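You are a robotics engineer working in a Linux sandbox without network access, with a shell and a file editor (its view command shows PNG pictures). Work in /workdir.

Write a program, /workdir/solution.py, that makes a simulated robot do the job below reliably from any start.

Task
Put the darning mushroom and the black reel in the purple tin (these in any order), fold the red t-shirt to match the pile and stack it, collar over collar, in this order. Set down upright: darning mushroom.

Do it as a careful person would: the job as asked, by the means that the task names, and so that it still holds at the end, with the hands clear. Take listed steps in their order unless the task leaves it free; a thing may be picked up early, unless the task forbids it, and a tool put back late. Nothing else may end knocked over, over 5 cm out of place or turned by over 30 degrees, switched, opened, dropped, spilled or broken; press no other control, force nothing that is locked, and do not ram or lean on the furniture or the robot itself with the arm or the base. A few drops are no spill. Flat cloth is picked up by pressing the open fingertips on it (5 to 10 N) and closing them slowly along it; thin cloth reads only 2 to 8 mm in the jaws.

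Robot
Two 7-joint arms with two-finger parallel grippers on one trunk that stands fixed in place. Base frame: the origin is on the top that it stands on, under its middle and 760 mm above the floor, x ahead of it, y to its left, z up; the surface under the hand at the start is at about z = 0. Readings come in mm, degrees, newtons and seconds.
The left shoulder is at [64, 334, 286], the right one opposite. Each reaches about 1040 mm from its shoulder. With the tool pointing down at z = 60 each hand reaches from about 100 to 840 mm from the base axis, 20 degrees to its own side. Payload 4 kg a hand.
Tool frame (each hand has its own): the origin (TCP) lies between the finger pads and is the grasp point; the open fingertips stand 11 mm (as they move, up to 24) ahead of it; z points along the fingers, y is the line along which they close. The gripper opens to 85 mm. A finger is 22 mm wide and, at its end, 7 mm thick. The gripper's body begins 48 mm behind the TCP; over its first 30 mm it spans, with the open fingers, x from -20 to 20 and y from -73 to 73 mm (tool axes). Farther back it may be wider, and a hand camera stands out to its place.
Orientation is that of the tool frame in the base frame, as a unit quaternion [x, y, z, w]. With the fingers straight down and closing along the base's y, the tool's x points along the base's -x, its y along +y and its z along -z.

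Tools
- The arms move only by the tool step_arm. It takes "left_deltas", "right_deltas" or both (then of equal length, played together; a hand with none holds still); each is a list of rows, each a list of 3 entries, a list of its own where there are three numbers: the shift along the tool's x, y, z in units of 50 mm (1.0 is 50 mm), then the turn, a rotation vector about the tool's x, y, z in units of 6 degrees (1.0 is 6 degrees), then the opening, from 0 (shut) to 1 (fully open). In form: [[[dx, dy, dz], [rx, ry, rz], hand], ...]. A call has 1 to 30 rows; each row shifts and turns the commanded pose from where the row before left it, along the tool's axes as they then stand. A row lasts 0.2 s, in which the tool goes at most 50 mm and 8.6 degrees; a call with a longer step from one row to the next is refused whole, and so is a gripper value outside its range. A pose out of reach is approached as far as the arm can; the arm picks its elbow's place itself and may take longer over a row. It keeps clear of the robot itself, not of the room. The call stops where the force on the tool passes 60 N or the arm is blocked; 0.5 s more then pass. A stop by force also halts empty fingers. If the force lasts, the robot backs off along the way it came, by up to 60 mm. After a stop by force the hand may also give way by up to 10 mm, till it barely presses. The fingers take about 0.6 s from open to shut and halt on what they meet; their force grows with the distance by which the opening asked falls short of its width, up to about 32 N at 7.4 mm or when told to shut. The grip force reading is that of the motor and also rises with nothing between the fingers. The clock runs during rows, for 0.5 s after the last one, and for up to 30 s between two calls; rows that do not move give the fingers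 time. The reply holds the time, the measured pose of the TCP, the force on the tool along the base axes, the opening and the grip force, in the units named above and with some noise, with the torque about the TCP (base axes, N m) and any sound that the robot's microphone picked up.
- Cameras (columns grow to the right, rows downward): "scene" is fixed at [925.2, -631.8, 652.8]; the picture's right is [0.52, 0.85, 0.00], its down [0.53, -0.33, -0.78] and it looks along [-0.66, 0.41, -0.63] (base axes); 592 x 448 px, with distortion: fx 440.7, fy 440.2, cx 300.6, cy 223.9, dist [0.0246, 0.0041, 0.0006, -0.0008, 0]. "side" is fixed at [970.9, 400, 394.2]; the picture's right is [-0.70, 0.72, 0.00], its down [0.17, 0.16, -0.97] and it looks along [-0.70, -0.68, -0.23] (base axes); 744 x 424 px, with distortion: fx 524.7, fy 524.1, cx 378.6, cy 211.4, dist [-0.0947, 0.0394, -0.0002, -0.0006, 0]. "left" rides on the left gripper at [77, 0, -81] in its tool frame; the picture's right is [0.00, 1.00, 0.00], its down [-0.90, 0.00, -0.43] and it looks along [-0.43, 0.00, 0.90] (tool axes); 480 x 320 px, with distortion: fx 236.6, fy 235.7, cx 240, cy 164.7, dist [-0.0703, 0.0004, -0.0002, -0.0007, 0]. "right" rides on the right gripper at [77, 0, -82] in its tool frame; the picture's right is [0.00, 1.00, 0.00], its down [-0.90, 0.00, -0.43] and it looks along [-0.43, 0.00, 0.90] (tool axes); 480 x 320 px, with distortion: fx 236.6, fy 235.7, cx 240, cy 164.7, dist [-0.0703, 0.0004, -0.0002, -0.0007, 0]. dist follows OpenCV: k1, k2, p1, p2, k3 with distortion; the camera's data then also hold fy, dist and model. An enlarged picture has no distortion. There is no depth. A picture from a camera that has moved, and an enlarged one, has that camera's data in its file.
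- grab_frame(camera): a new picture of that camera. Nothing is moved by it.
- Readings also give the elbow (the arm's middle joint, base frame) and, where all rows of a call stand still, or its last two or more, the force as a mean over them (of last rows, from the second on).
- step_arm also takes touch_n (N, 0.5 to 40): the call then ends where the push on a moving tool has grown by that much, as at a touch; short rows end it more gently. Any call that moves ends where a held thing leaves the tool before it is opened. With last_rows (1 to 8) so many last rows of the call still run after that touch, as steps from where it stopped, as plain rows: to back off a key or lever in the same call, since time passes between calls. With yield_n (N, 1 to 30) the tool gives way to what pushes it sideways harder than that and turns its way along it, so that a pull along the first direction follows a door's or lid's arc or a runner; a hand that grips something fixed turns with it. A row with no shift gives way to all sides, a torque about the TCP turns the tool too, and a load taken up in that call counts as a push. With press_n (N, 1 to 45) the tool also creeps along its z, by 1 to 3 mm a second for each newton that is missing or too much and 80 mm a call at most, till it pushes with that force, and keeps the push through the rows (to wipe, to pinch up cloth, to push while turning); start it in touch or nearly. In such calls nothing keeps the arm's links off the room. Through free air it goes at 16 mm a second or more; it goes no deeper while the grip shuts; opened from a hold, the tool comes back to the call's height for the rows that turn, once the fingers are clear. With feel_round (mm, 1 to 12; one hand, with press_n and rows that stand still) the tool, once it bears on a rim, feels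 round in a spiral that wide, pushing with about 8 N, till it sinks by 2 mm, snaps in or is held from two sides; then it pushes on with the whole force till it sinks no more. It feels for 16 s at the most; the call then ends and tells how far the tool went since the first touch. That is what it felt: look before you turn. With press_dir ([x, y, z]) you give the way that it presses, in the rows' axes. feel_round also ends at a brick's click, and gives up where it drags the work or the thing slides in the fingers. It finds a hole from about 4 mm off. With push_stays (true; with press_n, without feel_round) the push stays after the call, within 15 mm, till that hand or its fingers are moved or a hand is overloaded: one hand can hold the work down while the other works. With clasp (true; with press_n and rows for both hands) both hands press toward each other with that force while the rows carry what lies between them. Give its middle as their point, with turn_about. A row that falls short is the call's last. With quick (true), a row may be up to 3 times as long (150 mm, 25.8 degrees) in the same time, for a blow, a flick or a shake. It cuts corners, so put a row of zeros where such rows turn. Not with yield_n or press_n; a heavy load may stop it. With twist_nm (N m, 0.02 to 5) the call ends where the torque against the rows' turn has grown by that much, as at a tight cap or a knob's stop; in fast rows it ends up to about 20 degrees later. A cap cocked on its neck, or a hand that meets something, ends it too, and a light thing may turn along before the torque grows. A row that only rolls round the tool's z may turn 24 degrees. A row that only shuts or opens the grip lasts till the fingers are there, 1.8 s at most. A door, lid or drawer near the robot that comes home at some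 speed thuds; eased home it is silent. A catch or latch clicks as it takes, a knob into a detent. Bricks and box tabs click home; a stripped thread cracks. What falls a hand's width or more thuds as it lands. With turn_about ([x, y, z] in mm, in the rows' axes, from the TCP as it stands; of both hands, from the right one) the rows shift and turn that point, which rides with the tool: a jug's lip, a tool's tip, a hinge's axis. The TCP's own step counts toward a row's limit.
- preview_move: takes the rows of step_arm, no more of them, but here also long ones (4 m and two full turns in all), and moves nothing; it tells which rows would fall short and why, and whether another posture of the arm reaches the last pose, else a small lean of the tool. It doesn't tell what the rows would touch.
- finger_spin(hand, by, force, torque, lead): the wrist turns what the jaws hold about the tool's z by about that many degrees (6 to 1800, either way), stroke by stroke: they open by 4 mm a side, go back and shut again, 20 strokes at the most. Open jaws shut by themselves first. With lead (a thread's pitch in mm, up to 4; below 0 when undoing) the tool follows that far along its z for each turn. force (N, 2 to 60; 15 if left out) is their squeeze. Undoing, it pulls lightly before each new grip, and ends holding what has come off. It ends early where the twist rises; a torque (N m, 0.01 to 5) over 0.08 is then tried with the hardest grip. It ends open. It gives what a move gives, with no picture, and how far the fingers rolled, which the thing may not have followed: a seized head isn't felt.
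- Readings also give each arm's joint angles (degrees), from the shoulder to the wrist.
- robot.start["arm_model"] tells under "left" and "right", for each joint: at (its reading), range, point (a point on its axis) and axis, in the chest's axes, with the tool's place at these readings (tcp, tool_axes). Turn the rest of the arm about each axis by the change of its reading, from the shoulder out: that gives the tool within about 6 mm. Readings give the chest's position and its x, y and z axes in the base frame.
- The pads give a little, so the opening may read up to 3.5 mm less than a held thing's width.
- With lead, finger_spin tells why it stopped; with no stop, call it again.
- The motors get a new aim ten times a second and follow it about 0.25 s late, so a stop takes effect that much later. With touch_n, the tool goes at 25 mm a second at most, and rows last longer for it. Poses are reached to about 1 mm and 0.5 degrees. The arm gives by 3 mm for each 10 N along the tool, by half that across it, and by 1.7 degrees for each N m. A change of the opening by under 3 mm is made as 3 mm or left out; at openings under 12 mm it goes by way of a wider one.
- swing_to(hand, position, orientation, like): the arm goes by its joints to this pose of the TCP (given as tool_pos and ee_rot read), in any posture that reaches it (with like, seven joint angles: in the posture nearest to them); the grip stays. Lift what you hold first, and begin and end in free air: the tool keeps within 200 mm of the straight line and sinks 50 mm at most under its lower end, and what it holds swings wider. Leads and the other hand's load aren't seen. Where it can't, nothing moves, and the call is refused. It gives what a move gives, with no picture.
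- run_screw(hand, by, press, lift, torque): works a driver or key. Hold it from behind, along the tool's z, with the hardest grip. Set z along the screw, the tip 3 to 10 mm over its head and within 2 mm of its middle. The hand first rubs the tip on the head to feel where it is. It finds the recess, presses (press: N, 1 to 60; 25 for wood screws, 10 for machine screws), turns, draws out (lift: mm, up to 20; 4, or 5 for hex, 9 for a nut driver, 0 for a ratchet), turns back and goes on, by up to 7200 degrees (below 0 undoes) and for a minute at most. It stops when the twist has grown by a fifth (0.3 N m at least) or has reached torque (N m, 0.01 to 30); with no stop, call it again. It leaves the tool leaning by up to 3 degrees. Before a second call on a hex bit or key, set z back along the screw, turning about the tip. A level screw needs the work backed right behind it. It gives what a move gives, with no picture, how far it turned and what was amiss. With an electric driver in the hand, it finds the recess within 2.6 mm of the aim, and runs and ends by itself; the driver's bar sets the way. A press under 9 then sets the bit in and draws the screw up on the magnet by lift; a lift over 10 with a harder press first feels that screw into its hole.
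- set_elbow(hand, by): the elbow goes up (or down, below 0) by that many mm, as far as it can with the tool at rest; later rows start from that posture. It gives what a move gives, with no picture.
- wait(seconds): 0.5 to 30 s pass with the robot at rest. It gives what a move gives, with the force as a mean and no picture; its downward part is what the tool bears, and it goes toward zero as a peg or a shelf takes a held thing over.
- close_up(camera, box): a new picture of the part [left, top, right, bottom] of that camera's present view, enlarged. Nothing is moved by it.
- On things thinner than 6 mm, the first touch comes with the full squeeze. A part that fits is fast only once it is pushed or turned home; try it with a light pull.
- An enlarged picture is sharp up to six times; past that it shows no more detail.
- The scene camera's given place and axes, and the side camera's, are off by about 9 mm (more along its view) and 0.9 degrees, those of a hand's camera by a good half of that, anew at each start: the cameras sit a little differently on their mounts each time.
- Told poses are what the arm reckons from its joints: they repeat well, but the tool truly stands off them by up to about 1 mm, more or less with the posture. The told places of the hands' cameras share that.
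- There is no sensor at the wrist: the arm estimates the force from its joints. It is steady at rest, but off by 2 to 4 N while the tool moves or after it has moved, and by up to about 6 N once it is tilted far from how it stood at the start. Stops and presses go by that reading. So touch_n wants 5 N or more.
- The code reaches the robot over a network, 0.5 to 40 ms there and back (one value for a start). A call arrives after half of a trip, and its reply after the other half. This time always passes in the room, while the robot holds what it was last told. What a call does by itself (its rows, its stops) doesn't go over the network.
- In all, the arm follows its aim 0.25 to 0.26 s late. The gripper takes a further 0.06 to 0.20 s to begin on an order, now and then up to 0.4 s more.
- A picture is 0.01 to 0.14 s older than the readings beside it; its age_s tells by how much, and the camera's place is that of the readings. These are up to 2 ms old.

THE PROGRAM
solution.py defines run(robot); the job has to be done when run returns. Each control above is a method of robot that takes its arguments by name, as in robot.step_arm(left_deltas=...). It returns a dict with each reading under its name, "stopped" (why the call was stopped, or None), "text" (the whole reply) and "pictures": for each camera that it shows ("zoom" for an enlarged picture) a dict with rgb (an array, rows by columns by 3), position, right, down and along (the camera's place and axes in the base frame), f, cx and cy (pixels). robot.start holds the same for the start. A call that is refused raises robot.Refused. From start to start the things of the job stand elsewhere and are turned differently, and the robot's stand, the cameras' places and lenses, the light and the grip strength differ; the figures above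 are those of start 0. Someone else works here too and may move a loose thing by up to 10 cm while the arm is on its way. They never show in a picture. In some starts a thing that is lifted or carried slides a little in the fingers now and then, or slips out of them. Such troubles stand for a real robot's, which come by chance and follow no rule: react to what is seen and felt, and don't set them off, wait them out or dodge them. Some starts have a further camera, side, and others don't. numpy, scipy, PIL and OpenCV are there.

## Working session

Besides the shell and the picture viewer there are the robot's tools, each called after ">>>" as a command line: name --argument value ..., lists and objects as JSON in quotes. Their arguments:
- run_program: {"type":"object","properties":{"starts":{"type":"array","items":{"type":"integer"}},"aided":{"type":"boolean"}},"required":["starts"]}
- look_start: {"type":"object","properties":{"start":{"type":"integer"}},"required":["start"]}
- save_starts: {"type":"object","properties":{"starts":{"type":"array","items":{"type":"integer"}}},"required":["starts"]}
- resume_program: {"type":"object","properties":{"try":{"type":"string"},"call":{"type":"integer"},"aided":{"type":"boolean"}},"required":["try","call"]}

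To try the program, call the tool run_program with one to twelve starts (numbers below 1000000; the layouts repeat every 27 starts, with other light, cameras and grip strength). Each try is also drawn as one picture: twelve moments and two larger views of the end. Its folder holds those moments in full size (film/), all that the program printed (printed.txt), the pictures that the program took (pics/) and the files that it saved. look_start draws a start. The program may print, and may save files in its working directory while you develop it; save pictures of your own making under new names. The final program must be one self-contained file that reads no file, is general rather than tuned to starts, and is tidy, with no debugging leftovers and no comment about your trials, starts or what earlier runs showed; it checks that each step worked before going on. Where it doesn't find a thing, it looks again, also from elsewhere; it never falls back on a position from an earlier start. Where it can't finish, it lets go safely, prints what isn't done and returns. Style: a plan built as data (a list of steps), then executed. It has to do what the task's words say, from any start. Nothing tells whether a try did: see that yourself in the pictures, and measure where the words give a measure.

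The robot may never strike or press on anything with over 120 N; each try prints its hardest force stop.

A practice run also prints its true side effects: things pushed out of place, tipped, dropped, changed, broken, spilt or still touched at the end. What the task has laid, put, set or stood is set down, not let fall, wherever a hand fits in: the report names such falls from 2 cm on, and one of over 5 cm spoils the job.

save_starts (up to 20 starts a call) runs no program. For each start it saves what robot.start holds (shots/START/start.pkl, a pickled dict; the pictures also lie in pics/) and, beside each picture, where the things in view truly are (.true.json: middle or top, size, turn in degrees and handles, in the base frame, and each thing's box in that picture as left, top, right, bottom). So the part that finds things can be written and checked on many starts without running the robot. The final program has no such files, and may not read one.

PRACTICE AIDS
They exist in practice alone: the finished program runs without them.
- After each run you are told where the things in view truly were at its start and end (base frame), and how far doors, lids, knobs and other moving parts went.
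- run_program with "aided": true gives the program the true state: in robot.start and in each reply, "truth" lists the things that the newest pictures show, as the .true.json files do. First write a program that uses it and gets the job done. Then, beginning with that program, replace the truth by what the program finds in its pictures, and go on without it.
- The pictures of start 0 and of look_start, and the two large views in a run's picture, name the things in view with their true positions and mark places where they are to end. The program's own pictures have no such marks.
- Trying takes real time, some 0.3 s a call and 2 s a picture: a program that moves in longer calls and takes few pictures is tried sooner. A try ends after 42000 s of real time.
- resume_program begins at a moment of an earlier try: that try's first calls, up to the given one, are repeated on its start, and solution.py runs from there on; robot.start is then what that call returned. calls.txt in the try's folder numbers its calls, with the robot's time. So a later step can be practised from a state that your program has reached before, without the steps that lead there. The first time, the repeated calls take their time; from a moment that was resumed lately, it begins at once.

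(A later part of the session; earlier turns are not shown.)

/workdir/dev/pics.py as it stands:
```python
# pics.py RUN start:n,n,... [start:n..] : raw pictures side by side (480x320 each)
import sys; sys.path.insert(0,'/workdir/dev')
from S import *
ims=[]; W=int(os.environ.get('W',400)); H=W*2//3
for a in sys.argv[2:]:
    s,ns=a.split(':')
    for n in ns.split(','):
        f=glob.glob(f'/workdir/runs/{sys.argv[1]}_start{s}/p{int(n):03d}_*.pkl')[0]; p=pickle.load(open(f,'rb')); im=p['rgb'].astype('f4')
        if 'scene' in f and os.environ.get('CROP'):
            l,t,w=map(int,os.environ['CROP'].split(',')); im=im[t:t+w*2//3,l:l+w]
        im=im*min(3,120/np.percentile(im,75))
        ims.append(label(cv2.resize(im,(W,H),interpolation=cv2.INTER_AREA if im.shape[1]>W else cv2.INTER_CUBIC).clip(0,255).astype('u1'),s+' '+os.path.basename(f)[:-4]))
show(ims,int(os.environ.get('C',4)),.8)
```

View /workdir/view/a.png

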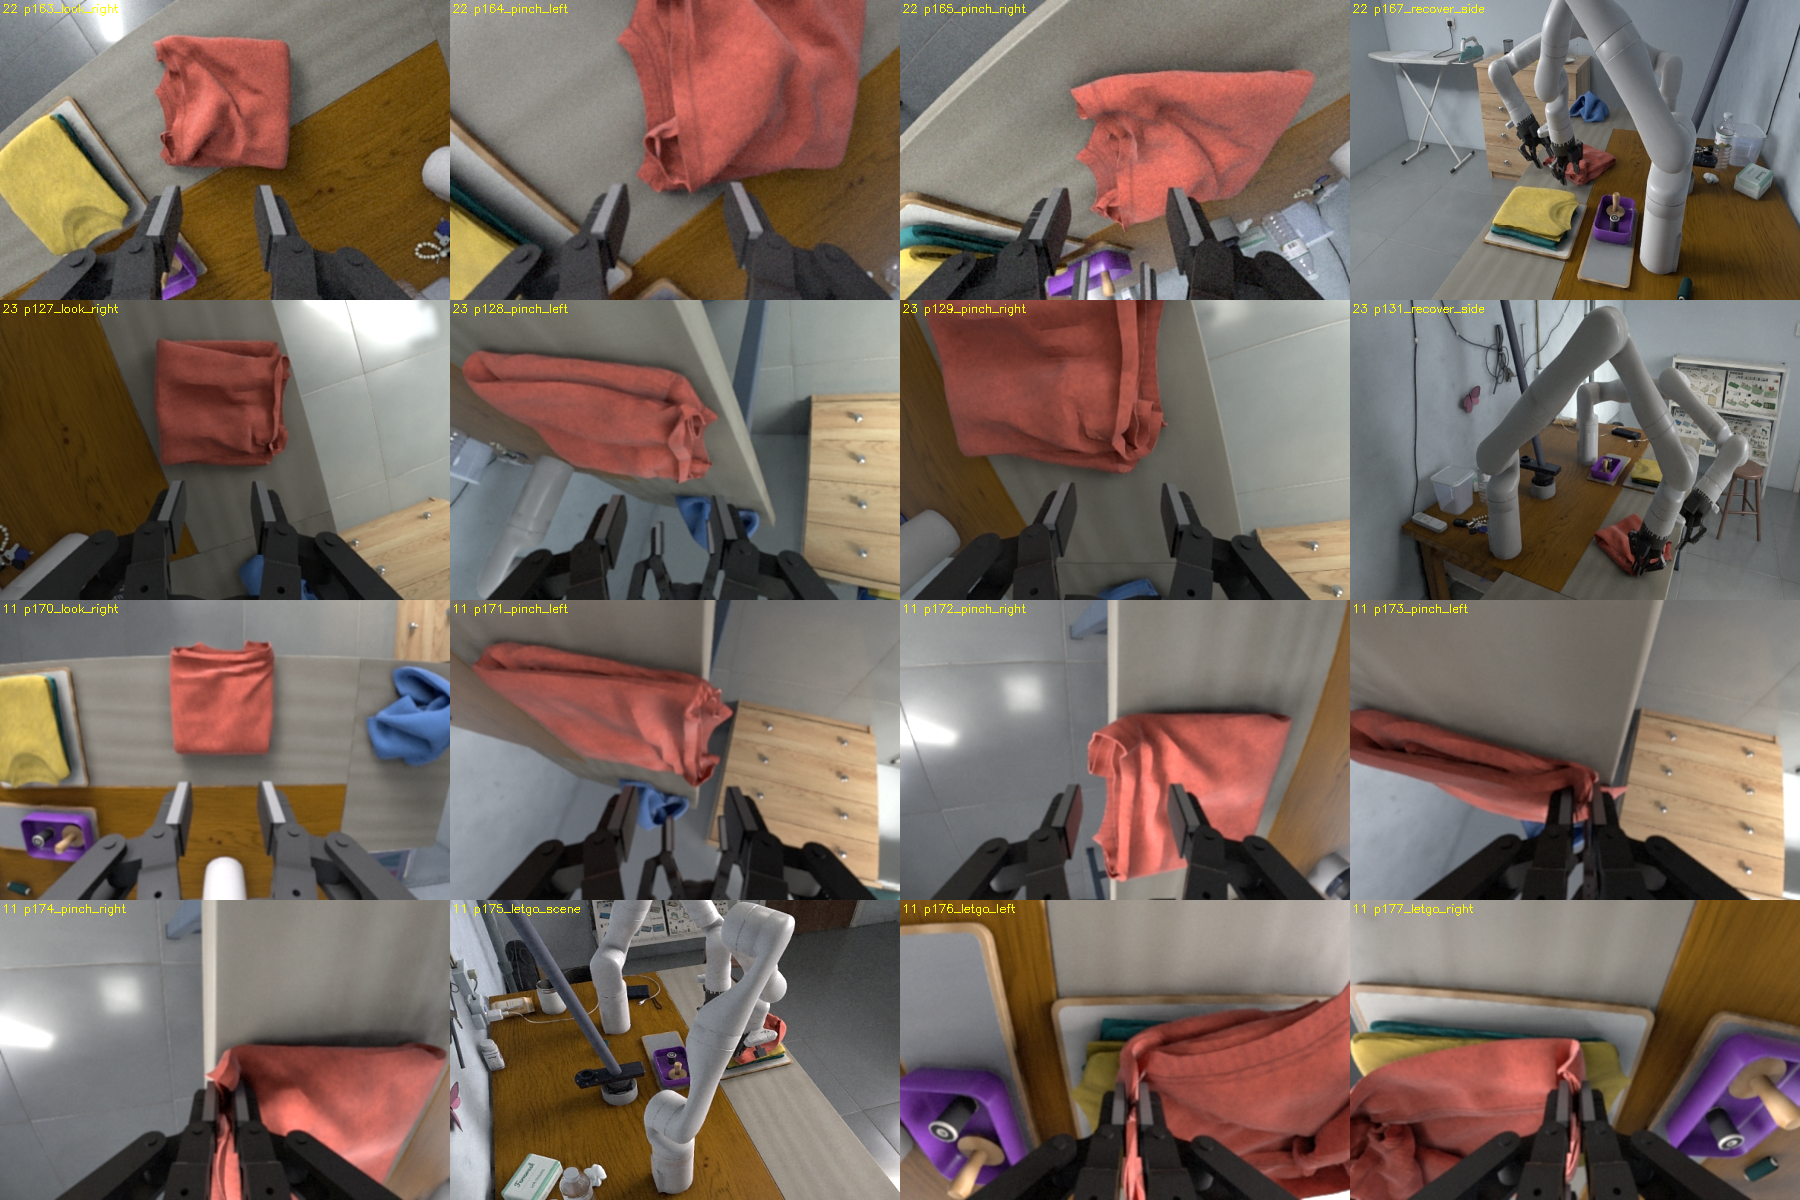

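```bash
cd /workdir; grep -n -A22 "def aim" /tmp/src_015/g_cloth.py | head -40; grep -n -A22 "def pinch" /tmp/src_015/g_cloth.py; grep -n "LAYER" /tmp/src_015/*.py | head; for f in runs/01[1345]_start*/log.txt; do if grep -q "STEP stack" $f; then echo "== $f"; awk '/STEP stack/{f=1} f' $f | awk '/STEP fold_side|TRY drags/{exit} 1' | grep -E "^  \. pinch|CHOSE c" | sed 's/ j\[[^]]*\]//g' | cut -c1-150 | head -6; fi; done
```

```text
26:    def aim(self, yaw):
27-        extra, side, lean = LAYER * (self.layers - 2), left_of(self.inward), np.radians(LEANS)
28-        tilts = LEANS[:, None] * side + np.degrees(np.arcsin(extra / self.gap)) * self.inward
29-        height = (self.ground - 0.5 + extra / 2 + 10 * np.abs(np.sin(lean))
30-                  - (FINGERTIP - finger_length(self.gap)) * np.cos(lean))
31-        place = self.spot - self.gap / 2 * self.inward + (10 * np.cos(lean) * (5 * lean).clip(-1, 1))[:, None] * side
32-        return Aim(np.c_[place, height], yaw, self.gap, tilts=tilts)
33-
34-    def shut(self, pose):
35-        """The pose in which the jaws have closed on the inner finger."""
36-        rise = FINGERTIP - finger_length(self.gap) + 0.5 + LAYER * (self.layers - 2) / 2
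37-        return moved(pose, (self.gap / 2 - 2) * self.inward, rise, 0)
38-
39-
40-def landing_aim(point, yaw):
41-    """An aim for letting go, with no finger lower than the point and little lean along the closing line."""
42-    ahead, sideways = (grid.ravel()[:, None] for grid in np.meshgrid(LEANS, np.arange(-24.0, 25, 8)))
43-    rise = 10 * np.abs(np.sin(np.radians(ahead))) + 15 * np.abs(np.sin(np.radians(sideways)))
44-    return Aim(point + rise * [0, 0, 1], yaw, tilts=ahead * toward(yaw) + sideways * toward(yaw + 90),
45-               extra=(sideways[:, 0] / 12) ** 2)
46-
47-
48-@dataclass
207:    def pinch(self, move, cloth):
208-        """Presses the open fingertips on the cloth and closes them along it; a hand that stays empty tries again."""
209-        arms, holds = self.arms, move.holds
210-        for least_force in (6, 10):
211-            poses = {hand: moved(move.pinches[hand], self.correction(hand, hold, cloth)) for hand, hold in holds.items()}
212-            arms.move({hand: moved(pose, up=PINCH_HOVER) for hand, pose in poses.items()})
213-            arms.come_down(poses)
214-            forces = {hand: arms.force(hand)[2] for hand in holds}
215-            pressed = {hand: moved(arms.pose[hand], up=0.3 * (force - np.clip(force, least_force, 12)))
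216-                       for hand, force in forces.items()}
217-            shut = {hand: hold.shut(pressed[hand]) for hand, hold in holds.items()}
218-            arms.move(pressed, *({hand: pose + share * (shut[hand] - pose) for hand, pose in pressed.items()}
219-                                 for share in np.arange(1, 6) / 5))
220-            holds = {hand: hold for hand, hold in holds.items() if arms.gap(hand) < HELD_GAP}
221-            if not holds:
222-                self.thicknesses = [arms.gap(hand) for hand in move.holds]
223-                return
224-            arms.move({hand: moved(poses[hand], up=PINCH_HOVER) for hand in holds})
225-        raise Trouble("the cloth does not come into the fingers")
226-
227-    def stretch(self, span):
228-        """Raises the two holds and draws them apart to this span, or till the cloth is taut; gives the span."""
229-        arms = self.arms
/tmp/src_015/g_cloth.py:3:INSET, LAYER, HELD_GAP, PINCH_HOVER = 24.0, 1.7, 0.5, 70.0
/tmp/src_015/g_cloth.py:27:        extra, side, lean = LAYER * (self.layers - 2), left_of(self.inward), np.radians(LEANS)
/tmp/src_015/g_cloth.py:36:        rise = FINGERTIP - finger_length(self.gap) + 0.5 + LAYER * (self.layers - 2) / 2
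== runs/011_start11/log.txt
CHOSE cost 1.4 span 0 left [350, -251] in 3 -> [495, 139, 76] right [359, -379] in 3 -> [503, 11, 73] stroke 4 cpu 0.1
  . pinch t=275.6 n12 [10s] l [330 -257 75 -87 15 -5] e1 F[0 2 -1] g39.5 | r [339 -372 80 -87 13 37] e2 F[0 0 0] g38.8
  . pinch t=277.8 n4 [46s] l [320 -254 5 -87 15 -5] e2 F[0 4 5] g39.5 | r [337 -377 10 -87 13 37] e2 F[-2 0 2] g38.8
  . pinch t=279.8 n5 [74s] l [338 -254 12 -87 15 -5] e1 F[-1 1 1] g6.8 | r [355 -376 17 -87 13 37] e3 F[-4 0 4] g7.2
== runs/011_start12/log.txt
CHOSE cost 1.6 span 0 left [592, -357] in 23 -> [457, 89, 73] right [638, -476] in 23 -> [551, 3, 75] stroke 48 cpu 0.1
  . pinch t=320.9 n14 [12s] l [577 -373 79 -67 25 -22] e1 F[-2 0 0] g39.2 | r [616 -476 77 -67 6 22] e2 F[1 -1 2] g40.5
  . pinch t=323.2 n4 [52s] l [576 -374 9 -67 25 -22] e2 F[-1 0 1] g39.2 | r [615 -472 7 -67 6 22] e2 F[0 -2 4] g40.8
  . pinch t=325.5 n5 [82s] l [593 -367 16 -67 25 -22] e1 F[-4 1 -1] g8.5 | r [632 -464 14 -67 6 22] e2 F[1 -1 5] g8.0
== runs/011_start3/log.txt
CHOSE cost 1.4 span 0 left [601, -349] in 26 -> [463, 95, 73] right [662, -462] in 26 -> [554, 5, 75] stroke 45 cpu 0.1
  . pinch t=630.5 n14 [9s] l [587 -365 80 -64 29 -26] e0 F[1 -1 -1] g39.1 | r [639 -462 76 -64 8 17] e0 F[0 0 0] g40.3
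  . pinch t=631.9 n4 [22s] l [587 -363 10 -64 29 -26] e1 F[1 1 2] g39.1 | r [638 -461 6 -64 8 17] e2 F[0 1 2] g40.3
  . pinch t=633.5 n5 [45s] l [603 -355 17 -64 29 -26] e1 F[0 -1 3] g4.9 | r [654 -453 13 -64 8 17] e1 F[0 1 1] g3.4
== runs/015_start0/log.txt
CHOSE cost 3.8 span 0 left [696, -212] in -147 -> [341, -7, 72] right [755, -352] in -132 -> [452, -108, 74] stroke -132 cpu 0.2
  . pinch t=464.2 n1 [3s] l [729 -201 79 -57 14 -41] F[0 -1 0] g52.0 | r [790 -337 74 -42 6 -20] F[-1 1 -2] g52.4 
  . pinch t=467.8 n15 [48s] l [729 -202 10 -57 14 -41] F[0 1 3] g52.0 | r [790 -337 5 -42 6 -20] F[-1 0 1] g52.4 
  . pinch t=469.5 n6 [63s] l [708 -215 17 -57 14 -41] F[3 0 -2] g2.3 | r [773 -355 13 -42 6 -20] F[1 1 -2] g2.9 
== runs/015_start4/log.txt
CHOSE cost 5.8 span 0 left [674, -195] in -146 -> [321, 12, 72] right [756, -320] in -131 -> [436, -85, 75] stroke -130 cpu 0.2
  . pinch t=676.9 n1 [3s] l [705 -185 80 -56 17 -46] F[-1 0 0] g51.9 | r [790 -311 75 -41 10 -24] F[0 1 0] g51.9 
  . pinch t=680.2 n14 [51s] l [706 -185 11 -56 17 -46] F[-1 0 4] g51.9 | r [791 -311 7 -41 10 -24] F[0 0 4] g51.9 
  . pinch t=682.0 n6 [70s] l [685 -198 17 -56 17 -46] F[1 1 0] g3.3 | r [775 -329 14 -41 11 -24] F[0 0 2] g7.3 
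== runs/015_start8/log.txt
CHOSE cost 4.8 span 0 left [694, -249] in -153 -> [337, -9, 72] right [760, -384] in -138 -> [443, -115, 75] stroke -135 cpu 0.2
  . pinch t=460.5 n1 [3s] l [725 -237 79 -63 12 -48] F[2 -1 -2] g52.0 | r [791 -374 75 -48 8 -25] F[1 1 1] g52.5 
  . pinch t=463.9 n14 [52s] l [726 -237 11 -63 12 -48] F[1 3 3] g52.0 | r [793 -374 7 -48 8 -25] F[1 1 3] g52.8 
  . pinch t=466.3 n6 [110s] l [705 -247 17 -63 12 -48] F[3 0 -2] g3.1 | r [774 -390 14 -48 8 -25] F[2 0 2] g3.1 
```

```bash
cd /workdir; W=450 python3 dev/pics.py 016 11:178,179,180,181 13:112,113,116,117,118,125,126,128 14:118,121,123 19:217
```

```text
(no output)
```

View /workdir/view/a.png

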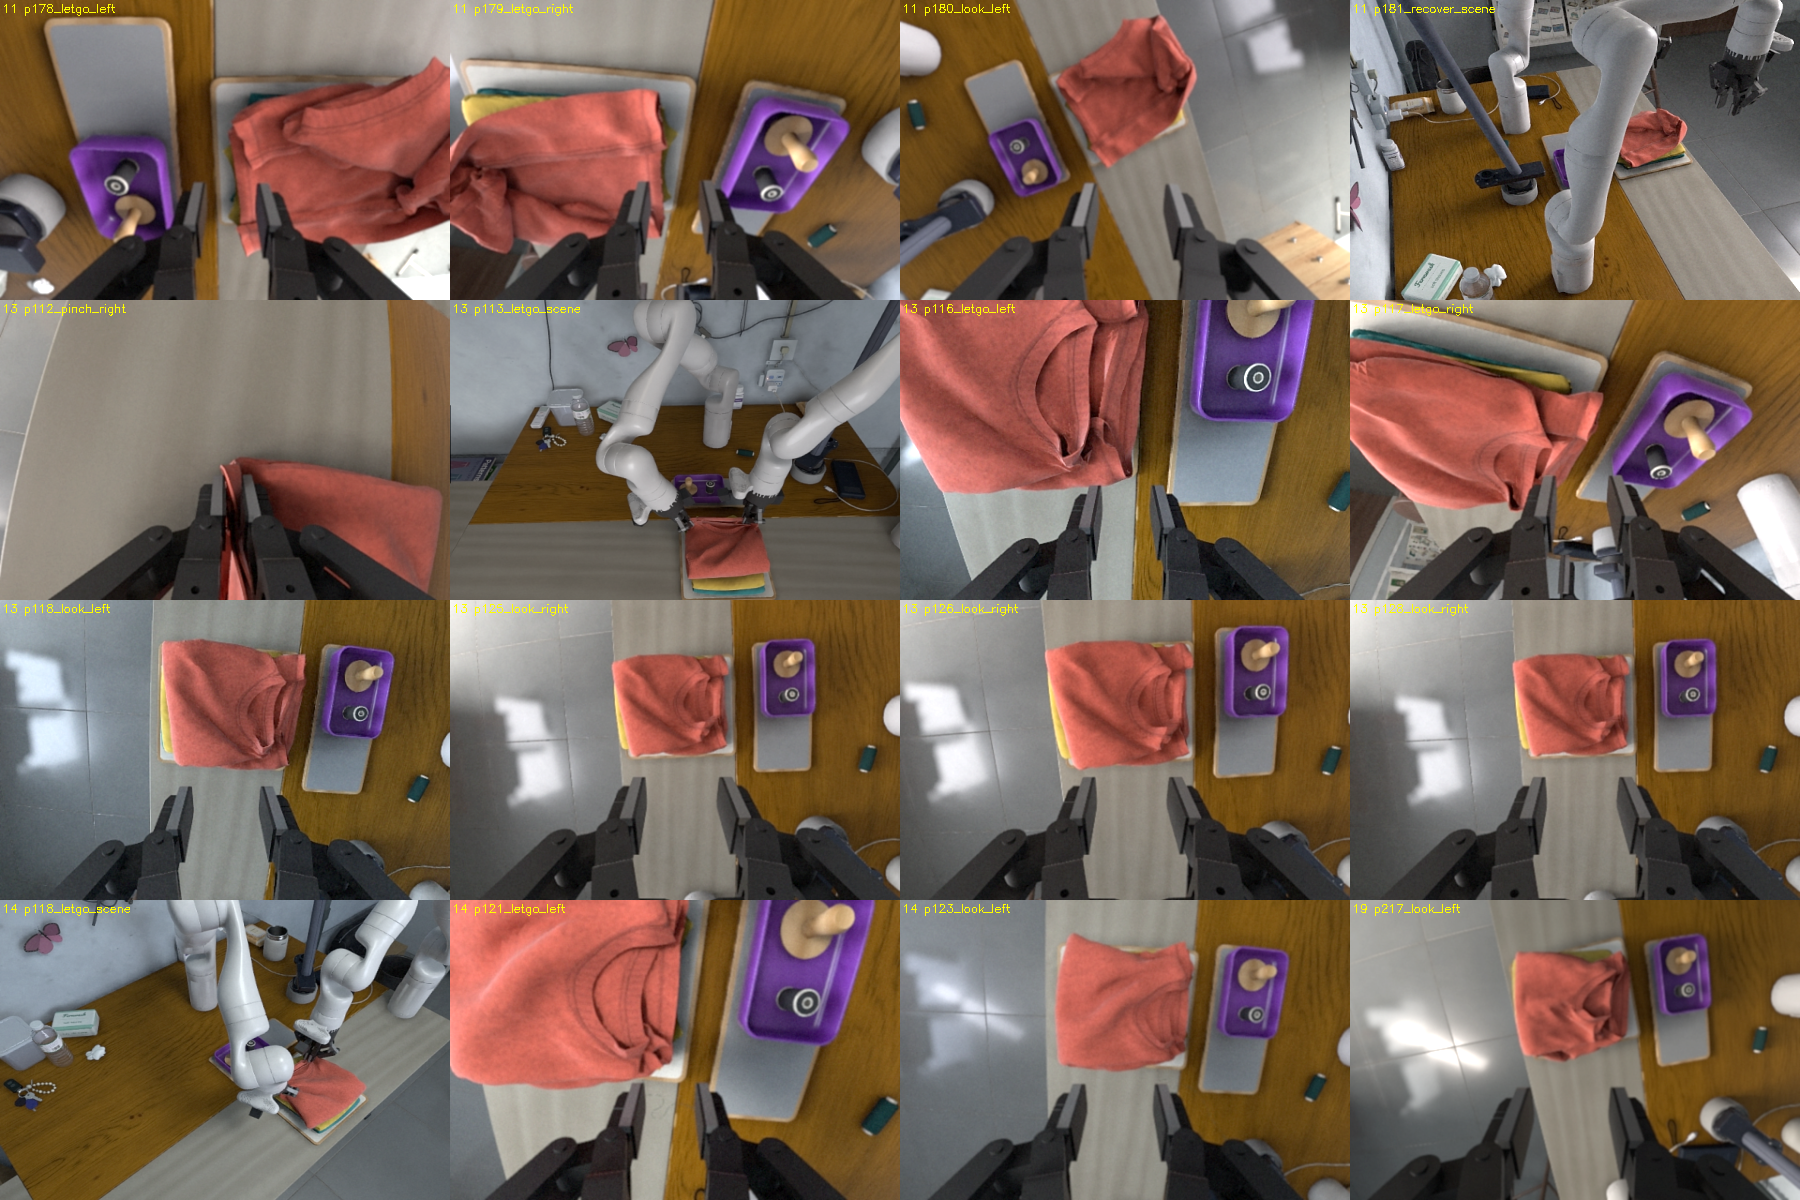

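```bash
cd /workdir; python3 dev/looks.py 016 9,14,18,1,21,10; grep -E "^LIE|^CHOSE c|^VERDICT|^STRETCH|^PLACER" runs/016_start9/log.txt | cut -c1-175 | sed "s/\[('hem.*//; s/\[('cuff.*//" | head -64
```

```text
205
PLACER cpu 52.7 least 14.0
LIE None
CHOSE cost 4.4 span 0 right [604, -316] in 12 -> [602, -99, 10] stroke 70 cpu 0.1
LIE None
CHOSE cost 5.6 span 470 left [596, -121] in -66 -> [341, -352, 15] right [398, -459] in 81 -> [576, -759, 20] stroke -150 cpu 0.5
STRETCH 470 -> 450
LIE (1, [707, -394], -150, 2.6, 
CHOSE cost 21.0 span 339 left [600, -302] in -95 -> [328, -470, 21] right [354, -361] in 24 -> [588, -688, 13] stroke -130 cpu 1.5
STRETCH 339 -> 322
LIE (2, [365, -365], -27, 1.3, 
CHOSE cost 8.2 span 292 left [464, -266] in -62 -> [340, -371, 13] right [349, -514] in -27 -> [528, -595, 10] stroke -140 cpu 0.2
STRETCH 292 -> 292
LIE (0, [399, -496], 36, 0.8, 
CHOSE cost 22.5 span 292 left [348, -366] in 36 -> [769, -165, 17] right [519, -579] in 71 -> [915, -418, 17] stroke 30 cpu 0.9
STRETCH 292 -> 292
LIE (0, [881, -266], -146, 2.2, 
VERDICT False rough 1.14 (mean 2.3 p96 13 ridges 0.17) side 1.1 end 30.0 least 14.0
CHOSE cost 20.0 span 460 left [485, -272] in -43 -> [307, -368, 14] right [719, -604] in 85 -> [705, -598, 13] stroke -120 cpu 2.7
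STRETCH 460 -> 460
LIE (2, [699, -202], -123, 1.4, 
CHOSE cost 18.7 span 339 left [570, -161] in -68 -> [328, -470, 21] right [326, -368] in 21 -> [588, -688, 13] stroke -130 cpu 0.7
STRETCH 339 -> 339
LIE (0, [374, -347], -24, 0.9, 
VERDICT False rough 0.48 (mean 1.0 p96 5 ridges 0.11) side 0.2 end 30.0 least 14.0
CHOSE cost 15.9 span 292 left [454, -257] in -59 -> [340, -371, 13] right [343, -484] in -24 -> [528, -595, 10] stroke -140 cpu 1.3
STRETCH 292 -> 292
LIE (0, [406, -495], 43, 2.1, 
VERDICT False rough 1.17 (mean 2.2 p96 11 ridges 0.28) side 1.5 end 7.7 least 14.0
CHOSE cost 25.9 span 292 left [372, -392] in 43 -> [340, -371, 14] right [531, -572] in 43 -> [528, -595, 10] stroke -140 cpu 0.3
STRETCH 292 -> 292
LIE (0, [411, -508], 41, 4.7, 
VERDICT False rough 2.42 (mean 4.8 p96 25 ridges 0.32) side 0.1 end 8.6 least 14.0
CHOSE cost 2.1 span 470 left [694, -206] in -141 -> [729, -156, 16] right [516, -599] in 88 -> [811, -619, 19] stroke 10 cpu 0.3
STRETCH 470 -> 470
LIE (0, [682, -592], 74, 8.5, 
VERDICT False rough 4.32 (mean 8.6 p96 30 ridges 0.37) side 2.1 end 30.0 least 14.0
CHOSE cost 19.2 span 339 left [562, -224] in -15 -> [328, -446, 18] right [574, -521] in -16 -> [588, -664, 12] stroke -130 cpu 1.1
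STRETCH 339 -> 339
LIE (0, [695, -624], 124, 1.3, 
VERDICT False rough 0.69 (mean 1.4 p96 5 ridges 0.15) side 0.2 end 30.0 least 14.0
CHOSE cost 24.2 span 339 left [319, -468] in 9 -> [328, -446, 15] right [573, -664] in -1 -> [588, -664, 11] stroke -130 cpu 1.4
STRETCH 339 -> 339
LIE (0, [723, -632], 126, 4.1, 
VERDICT False rough 2.31 (mean 4.2 p96 30 ridges 0.21) side 0.2 end 30.0 least 14.0
CHOSE cost 32.2 span 339 left [369, -508] in -5 -> [328, -446, 18] right [602, -677] in 1 -> [588, -664, 11] stroke -130 cpu 1.8
STRETCH 339 -> 339
LIE (0, [709, -627], 124, 3.1, 
VERDICT False rough 2.08 (mean 3.2 p96 27 ridges 0.18) side 0.2 end 30.0 least 14.0
CHOSE cost 29.2 span 460 left [709, -231] in -128 -> [307, -368, 14] right [345, -467] in -19 -> [705, -598, 13] stroke -120 cpu 0.5
STRETCH 460 -> 460
LIE (2, [660, -202], -119, 1.5, 
CHOSE cost 26.9 span 460 left [311, -385] in 14 -> [307, -368, 15] right [689, -598] in 122 -> [705, -598, 11] stroke -120 cpu 0.9
STRETCH 460 -> 460
LIE (2, [678, -199], -123, 1.3, 
CHOSE cost 26.4 span 339 left [550, -153] in -68 -> [328, -470, 21] right [315, -362] in 23 -> [588, -688, 13] stroke -130 cpu 0.5
STRETCH 339 -> 339
LIE (0, [376, -340], -26, 0.6, 
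VERDICT False rough 0.65 (mean 0.6 p96 3 ridges 0.16) side 0.1 end 30.0 least 14.0
CHOSE cost 30.8 span 460 left [774, -284] in -123 -> [778, -161, 19] right [585, -678] in 87 -> [858, -614, 21] stroke 10 cpu 0.5
STRETCH 460 -> 460
```

View /workdir/view/a.png

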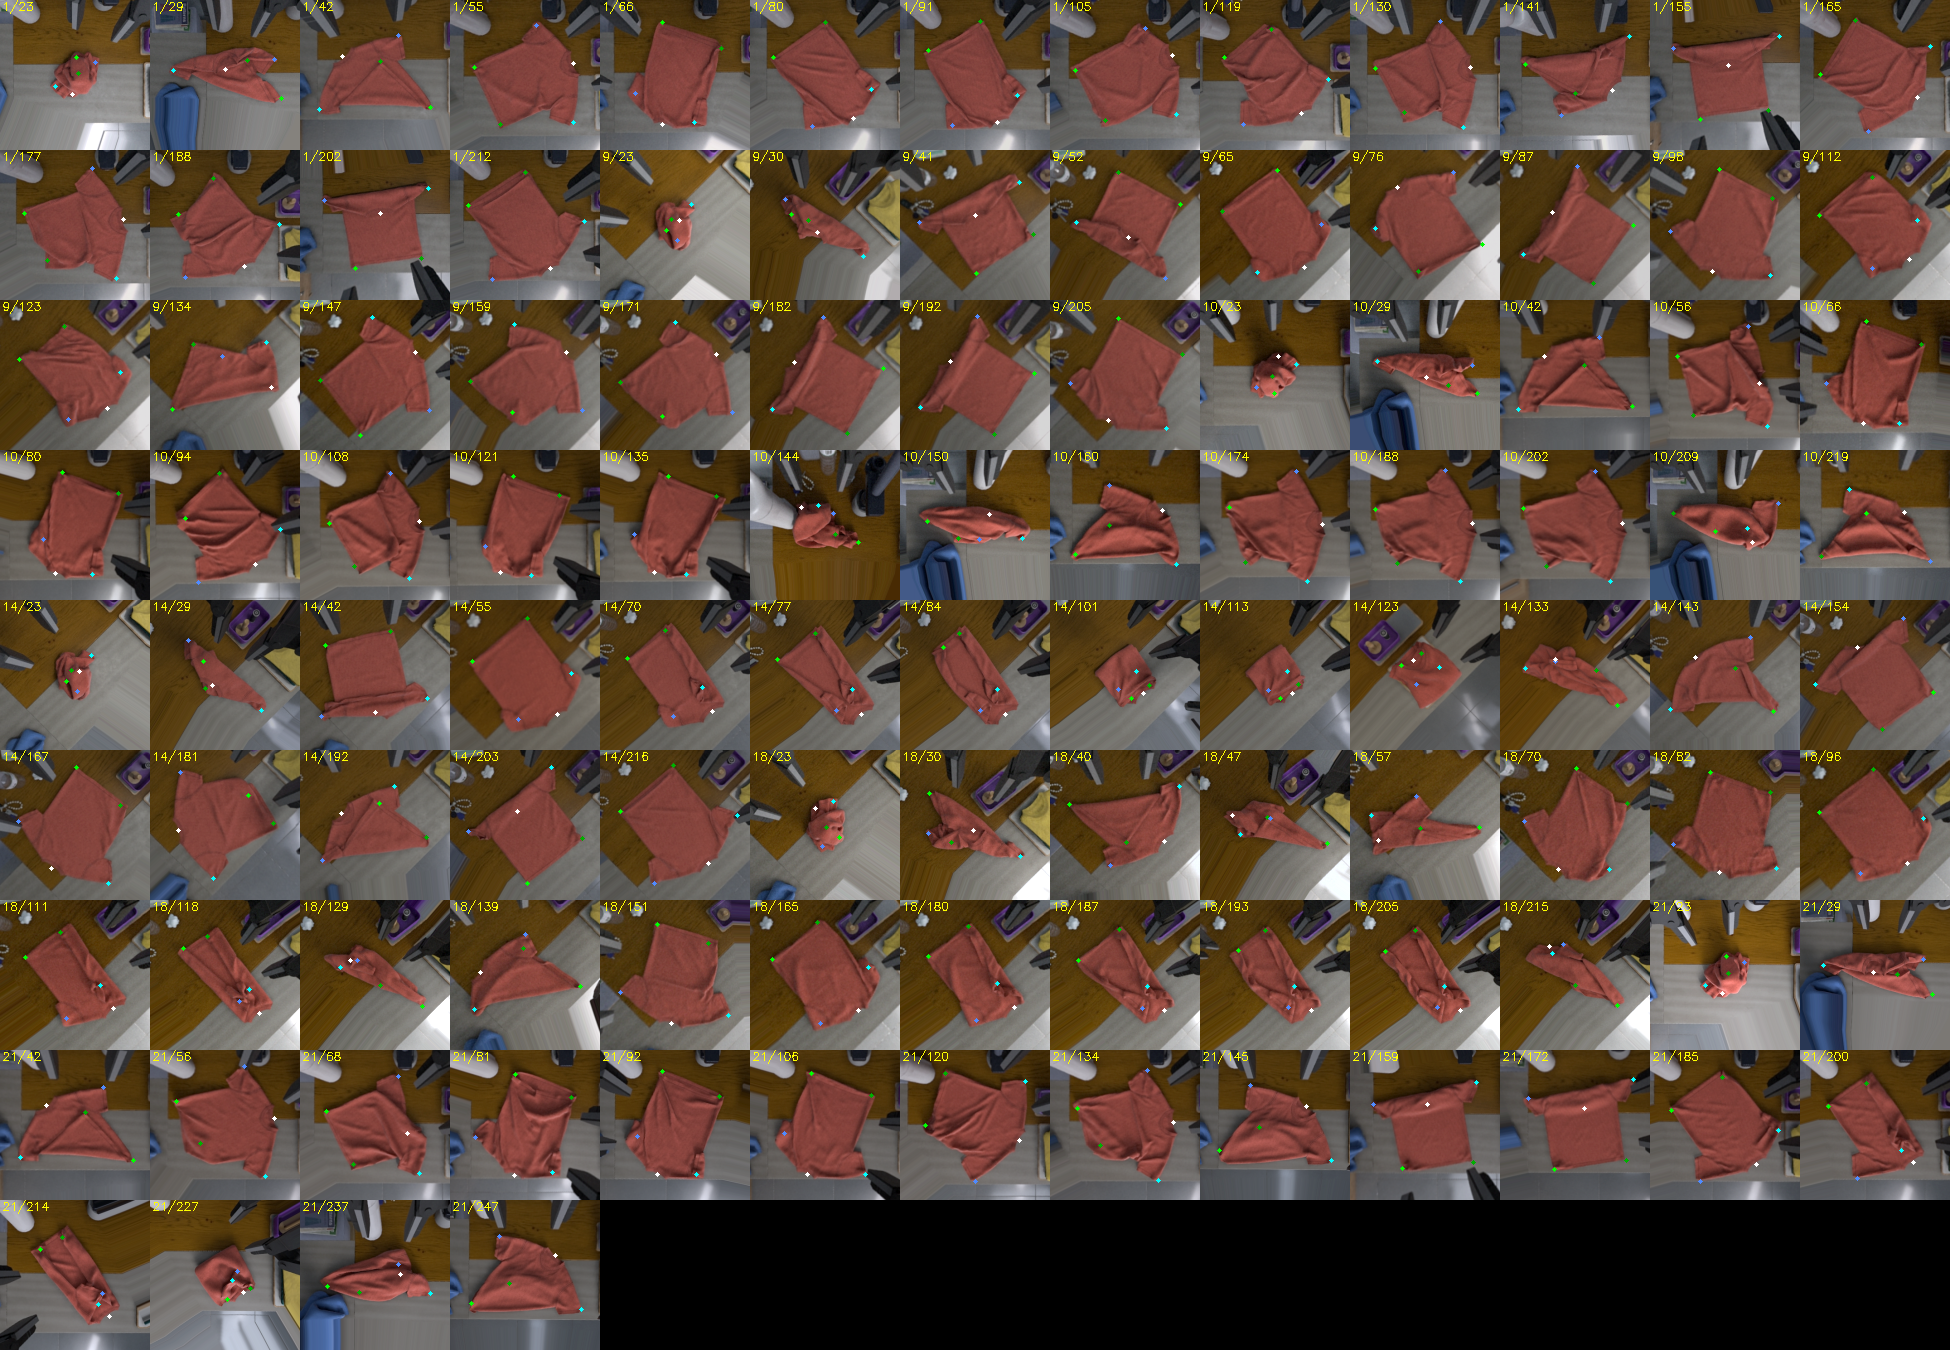

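```bash
cd /workdir; python3 dev/story.py 015 | cut -c1-420; awk '/^LOOK p112/{f=1} /^LOOK p123/{exit} f' runs/016_start9/log.txt | sed 's/ j\[[^]]*\]//g' | cut -c1-200
```

```text
0: |23 c4s |29 c6 |39 L5 F c7 |51 L1 c2 |64 L3 c4 |76 L0 B OK(r0.65,e5.8) <side1> |78 c8 |88 <side-1> |89 c0s |96 c0s |102 <hem> |103 c2 |113 <stack> |116 c4 |128 #not_of_the_pile's_size |134 c3s |140 c8 |150 L4 F! c8 |162 L0 B no(r1.71,e18.0) c4
1: |23 c5s |29 c4 |39 L4 B c7 |50 L7 F c16 |61 L2 c8 |71 L0 B OK(r0.57,e18.0) <side1> |76 c6 |86 <side-1> |87 c1 |98 <hem> |99 #_hem_lies_out_of_reach |102 c3s #_come_into_the_fingers |107 c4s |113 c2 |123 c2 |134 L8 B c9 |145 L0 F c11 |159 L0 F c8
2: |23 c4s |29 c0 |42 L5 F c6 |56 L1 c4 |66 L3 B c7 |80 L0 B no(r2.32,e18.0) c8 |94 L0 B no(r1.34,e16.3) c7 |108 L3 c8 |121 L0 B no(r1.62,e13.0) c4 |135 L0 B OK(r0.85,e6.3) <side1> |140 c0 |150 <side-1> |154 c5 |165 <hem> |166 c6 #_not_where_it_was_seen <hem> |171 c6 #_not_where_it_was_seen <hem> |176 #not_of_the_pile's_size |179 c5s |187 c0
3: |24 c5s |32 c10 |43 L4 F c6s |50 c8 |62 L2 c8 |73 L5 B c18 |84 L1 c10 |97 L9 B c7 |111 L0 B no(r1.47,e9.2) c10 |125 L0 B OK(r0.97,e9.4) <side1> |130 c8 |140 <side-1> |143 c3s |150 c0s |157 <hem> |158 #ed_shirt_is_not_square |161 c1s |167 c6
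4: |23 c4s |29 c4 |39 L5 F c7 |53 L1 c3 |66 L0 B no(r0.90,e18.0) c15 |80 L2 c2 |93 L3 c4 |106 L3 c5 |116 L0 B OK(r0.47,e6.7) <side1> |121 c0s |127 c2s |133 c0s |139 <side-1> |140 c0s |147 c0s |153 <hem> |154 c2 |164 <stack> |168 c6
5: |23 c5s |29 c0 |39 L4 F c3 |53 L0 B no(r1.56,e9.2) c8 |64 L0 B OK(r0.99,e9.3) <side1> |68 c2s |77 c0s |86 <side-1> |90 c4 |101 <hem> |102 c5 #_come_into_the_fingers <hem> |108 #ed_shirt_is_not_square |111 c4s #_come_into_the_fingers |116 c4s #_come_into_the_fingers |121 c4s |127 c0 |137 c3 |147 L8 B c11
6: |26 c5s |32 c3 |42 L4 B c9 |53 L0 F c12 |64 L0 F c11 |78 L0 F c10 |92 L0 F c11 |106 L0 F c10 |120 L0 F c11 |134 L0 F c11 |148 L0 F c10 |162 L0 F c10 |173 L0 F c11
7: |23 c6s |29 c2 |39 L4 B c6 |53 L0 F c8 |67 L0 B no(r2.05,e14.7) c10 |81 L0 B no(r1.74,e13.5) c7 |95 L9 B c7 |109 L0 B no(r2.00,e18.0) c6 |123 L0 B no(r1.81,e18.0) c6 |137 L0 B OK(r1.73,e18.0) <side1> |142 c1 |153 c0s |161 <side-1> |163 c2 |173 <hem> |174 c16
8: #s_now_the_measured_one |29 c5s |35 c4 |48 L2 c4 |59 L3 c6 |72 L0 B OK(r0.64,e5.1) <side1> |77 c7 |87 <side-1> |90 c0s |96 c0s |102 <hem> |103 c7 |113 <stack> |116 c5 |127 #not_of_the_pile's_size |130 c3s |136 c3 |146 L4 c5 |156 L0 F c21 |170 L0 B no(r1.61,e18.0) c13
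11: |26 c5s |32 c1 |42 c7 |52 L3 B c10 |66 L2 c15 |76 L2 c7 |88 L2 c6 |101 L2 c4 |111 L3 c1 |121 c4s |127 c0
12: |23 c4s |29 c8 #_come_into_the_fingers |35 c3s |42 c5 |52 L4 B c12 |66 L0 B OK(r0.94,e18.0) <side1> |71 c3 |82 <side-1> |84 c0s |90 c0s |97 c0s |103 <hem> |104 #_hem_lies_out_of_reach |107 c5s |114 c5 |124 L4 c10 |134 L3 c5 |145 L3 c6
16: |23 c6s |29 c3 |39 L4 B c0 |53 L0 B no(r0.99,e18.0) c9 |67 L0 F c8 |81 L2 c8 |94 L0 B OK(r0.66,e18.0) <side1> |99 c7 |111 <side-1> |114 c1 |124 <hem> |127 #_hem_lies_out_of_reach |132 c6s |138 c1 |148 L5 F c0
LOOK p112_look_left.pkl t=478.9 wall=7134 spread 0.86 truth [[529, -603, 10], [362, -370, 2], [551, -169, 8], [764, -368, 1], [725, -205, 2]] 0.88 28.0
LIE (0, [406, -495], 43, 2.1, [('hem', 1), ('hem', -1)])
NECK p113_face_zleft.pkl 0.024 true face 1
VERDICT False rough 1.17 (mean 2.2 p96 11 ridges 0.28) side 1.5 end 7.7 least 14.0
TRY relayings
CHOSE cost 25.9 span 292 left [372, -392] in 43 -> [340, -371, 14] right [531, -572] in 43 -> [528, -595, 10] stroke -140 cpu 0.3
  . ready t=484.3 swing [14s] l [363 -412 181 -47 27 -24] F[-1 2 -1] g40.4 like[76 52 0 55 0 45 -29]
  . ready t=492.4 swing [24s] r [520 -590 180 -47 6 -2] F[1 1 0] g29.6 like[-31 30 0 87 0 57 -16]
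  . ready t=493.7 n3 [5s] l [363 -412 75 -47 27 -24] F[0 3 1] g40.4 | r [520 -590 70 -47 7 -2] F[2 1 1] g40.4 
  PREVIEW 24 every row is in reach
PINCH {'left': (3, 0.5), 'right': (3, 0.5)}
CORR p114_pinch_left.pkl [1, -1]
CORR p115_pinch_right.pkl [5, -3]
  . pinch t=494.8 n2 [3s] l [363 -413 43 -47 27 -24] F[0 2 1] g40.4 | r [526 -593 38 -47 7 -2] F[2 2 -1] g40.4 
  . pinch t=496.9 n8 [31s] l [364 -413 6 -47 27 -24] F[0 1 3] g40.4 | r [525 -593 1 -47 7 -2] F[2 1 3] g40.4 
  . pinch t=498.8 n7 [60s] l [376 -402 8 -47 27 -24] F[0 1 5] g2.0 | r [539 -581 3 -47 7 -2] F[2 0 5] g2.8 
  . stretch t=500.2 n4 [42s] l [376 -400 86 -47 20 -24] F[1 1 -1] g2.0 | r [538 -580 86 -47 7 -2] F[2 3 -1] g2.8 
  . stretch t=502.0 n6 [54s] l [360 -383 87 -47 21 -24] F[2 -3 2] g2.0 | r [554 -599 86 -47 7 -2] F[0 3 0] g2.8 
STRETCH 292 -> 292
  . carry t=507.9 n25 [184s] l [752 -28 439 -48 37 -22] F[2 0 -1] g2.0 | r [941 -249 440 -48 63 -6] F[-3 6 2] g2.8 
  . carry t=513.5 n25 [170s] l [342 -372 16 -48 2 -14] F[2 0 -1] g2.0 | r [527 -595 9 -49 0 0] F[1 3 -1] g2.8 
  . letgo t=517.1 n12 [86s] l [314 -394 81 -48 2 -14] F[0 2 0] g30.0 | r [502 -617 76 -49 0 0] F[2 1 0] g29.6 
  . look t=518.5 n3 [5s] l [314 -394 181 -48 2 -21] F[0 2 2] g30.0 | r [502 -617 180 -49 0 0] F[1 0 0] g29.6 
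  . look t=521.5 swing [9s] r [508 -317 499 -47 15 -10] F[1 2 0] g29.6 like[10 11 0 57 0 99 -57]
  . look t=522.4 swing [3s] l [314 -393 181 -48 2 -21] F[1 3 1] g30.0 like[68 54 0 45 0 61 -20]
  . look t=523.3 n1 [3s] l [314 -393 180 -48 2 -21] F[1 3 1] g30.0 | r [508 -317 498 -47 15 -10] F[1 2 0] g39.6 
```

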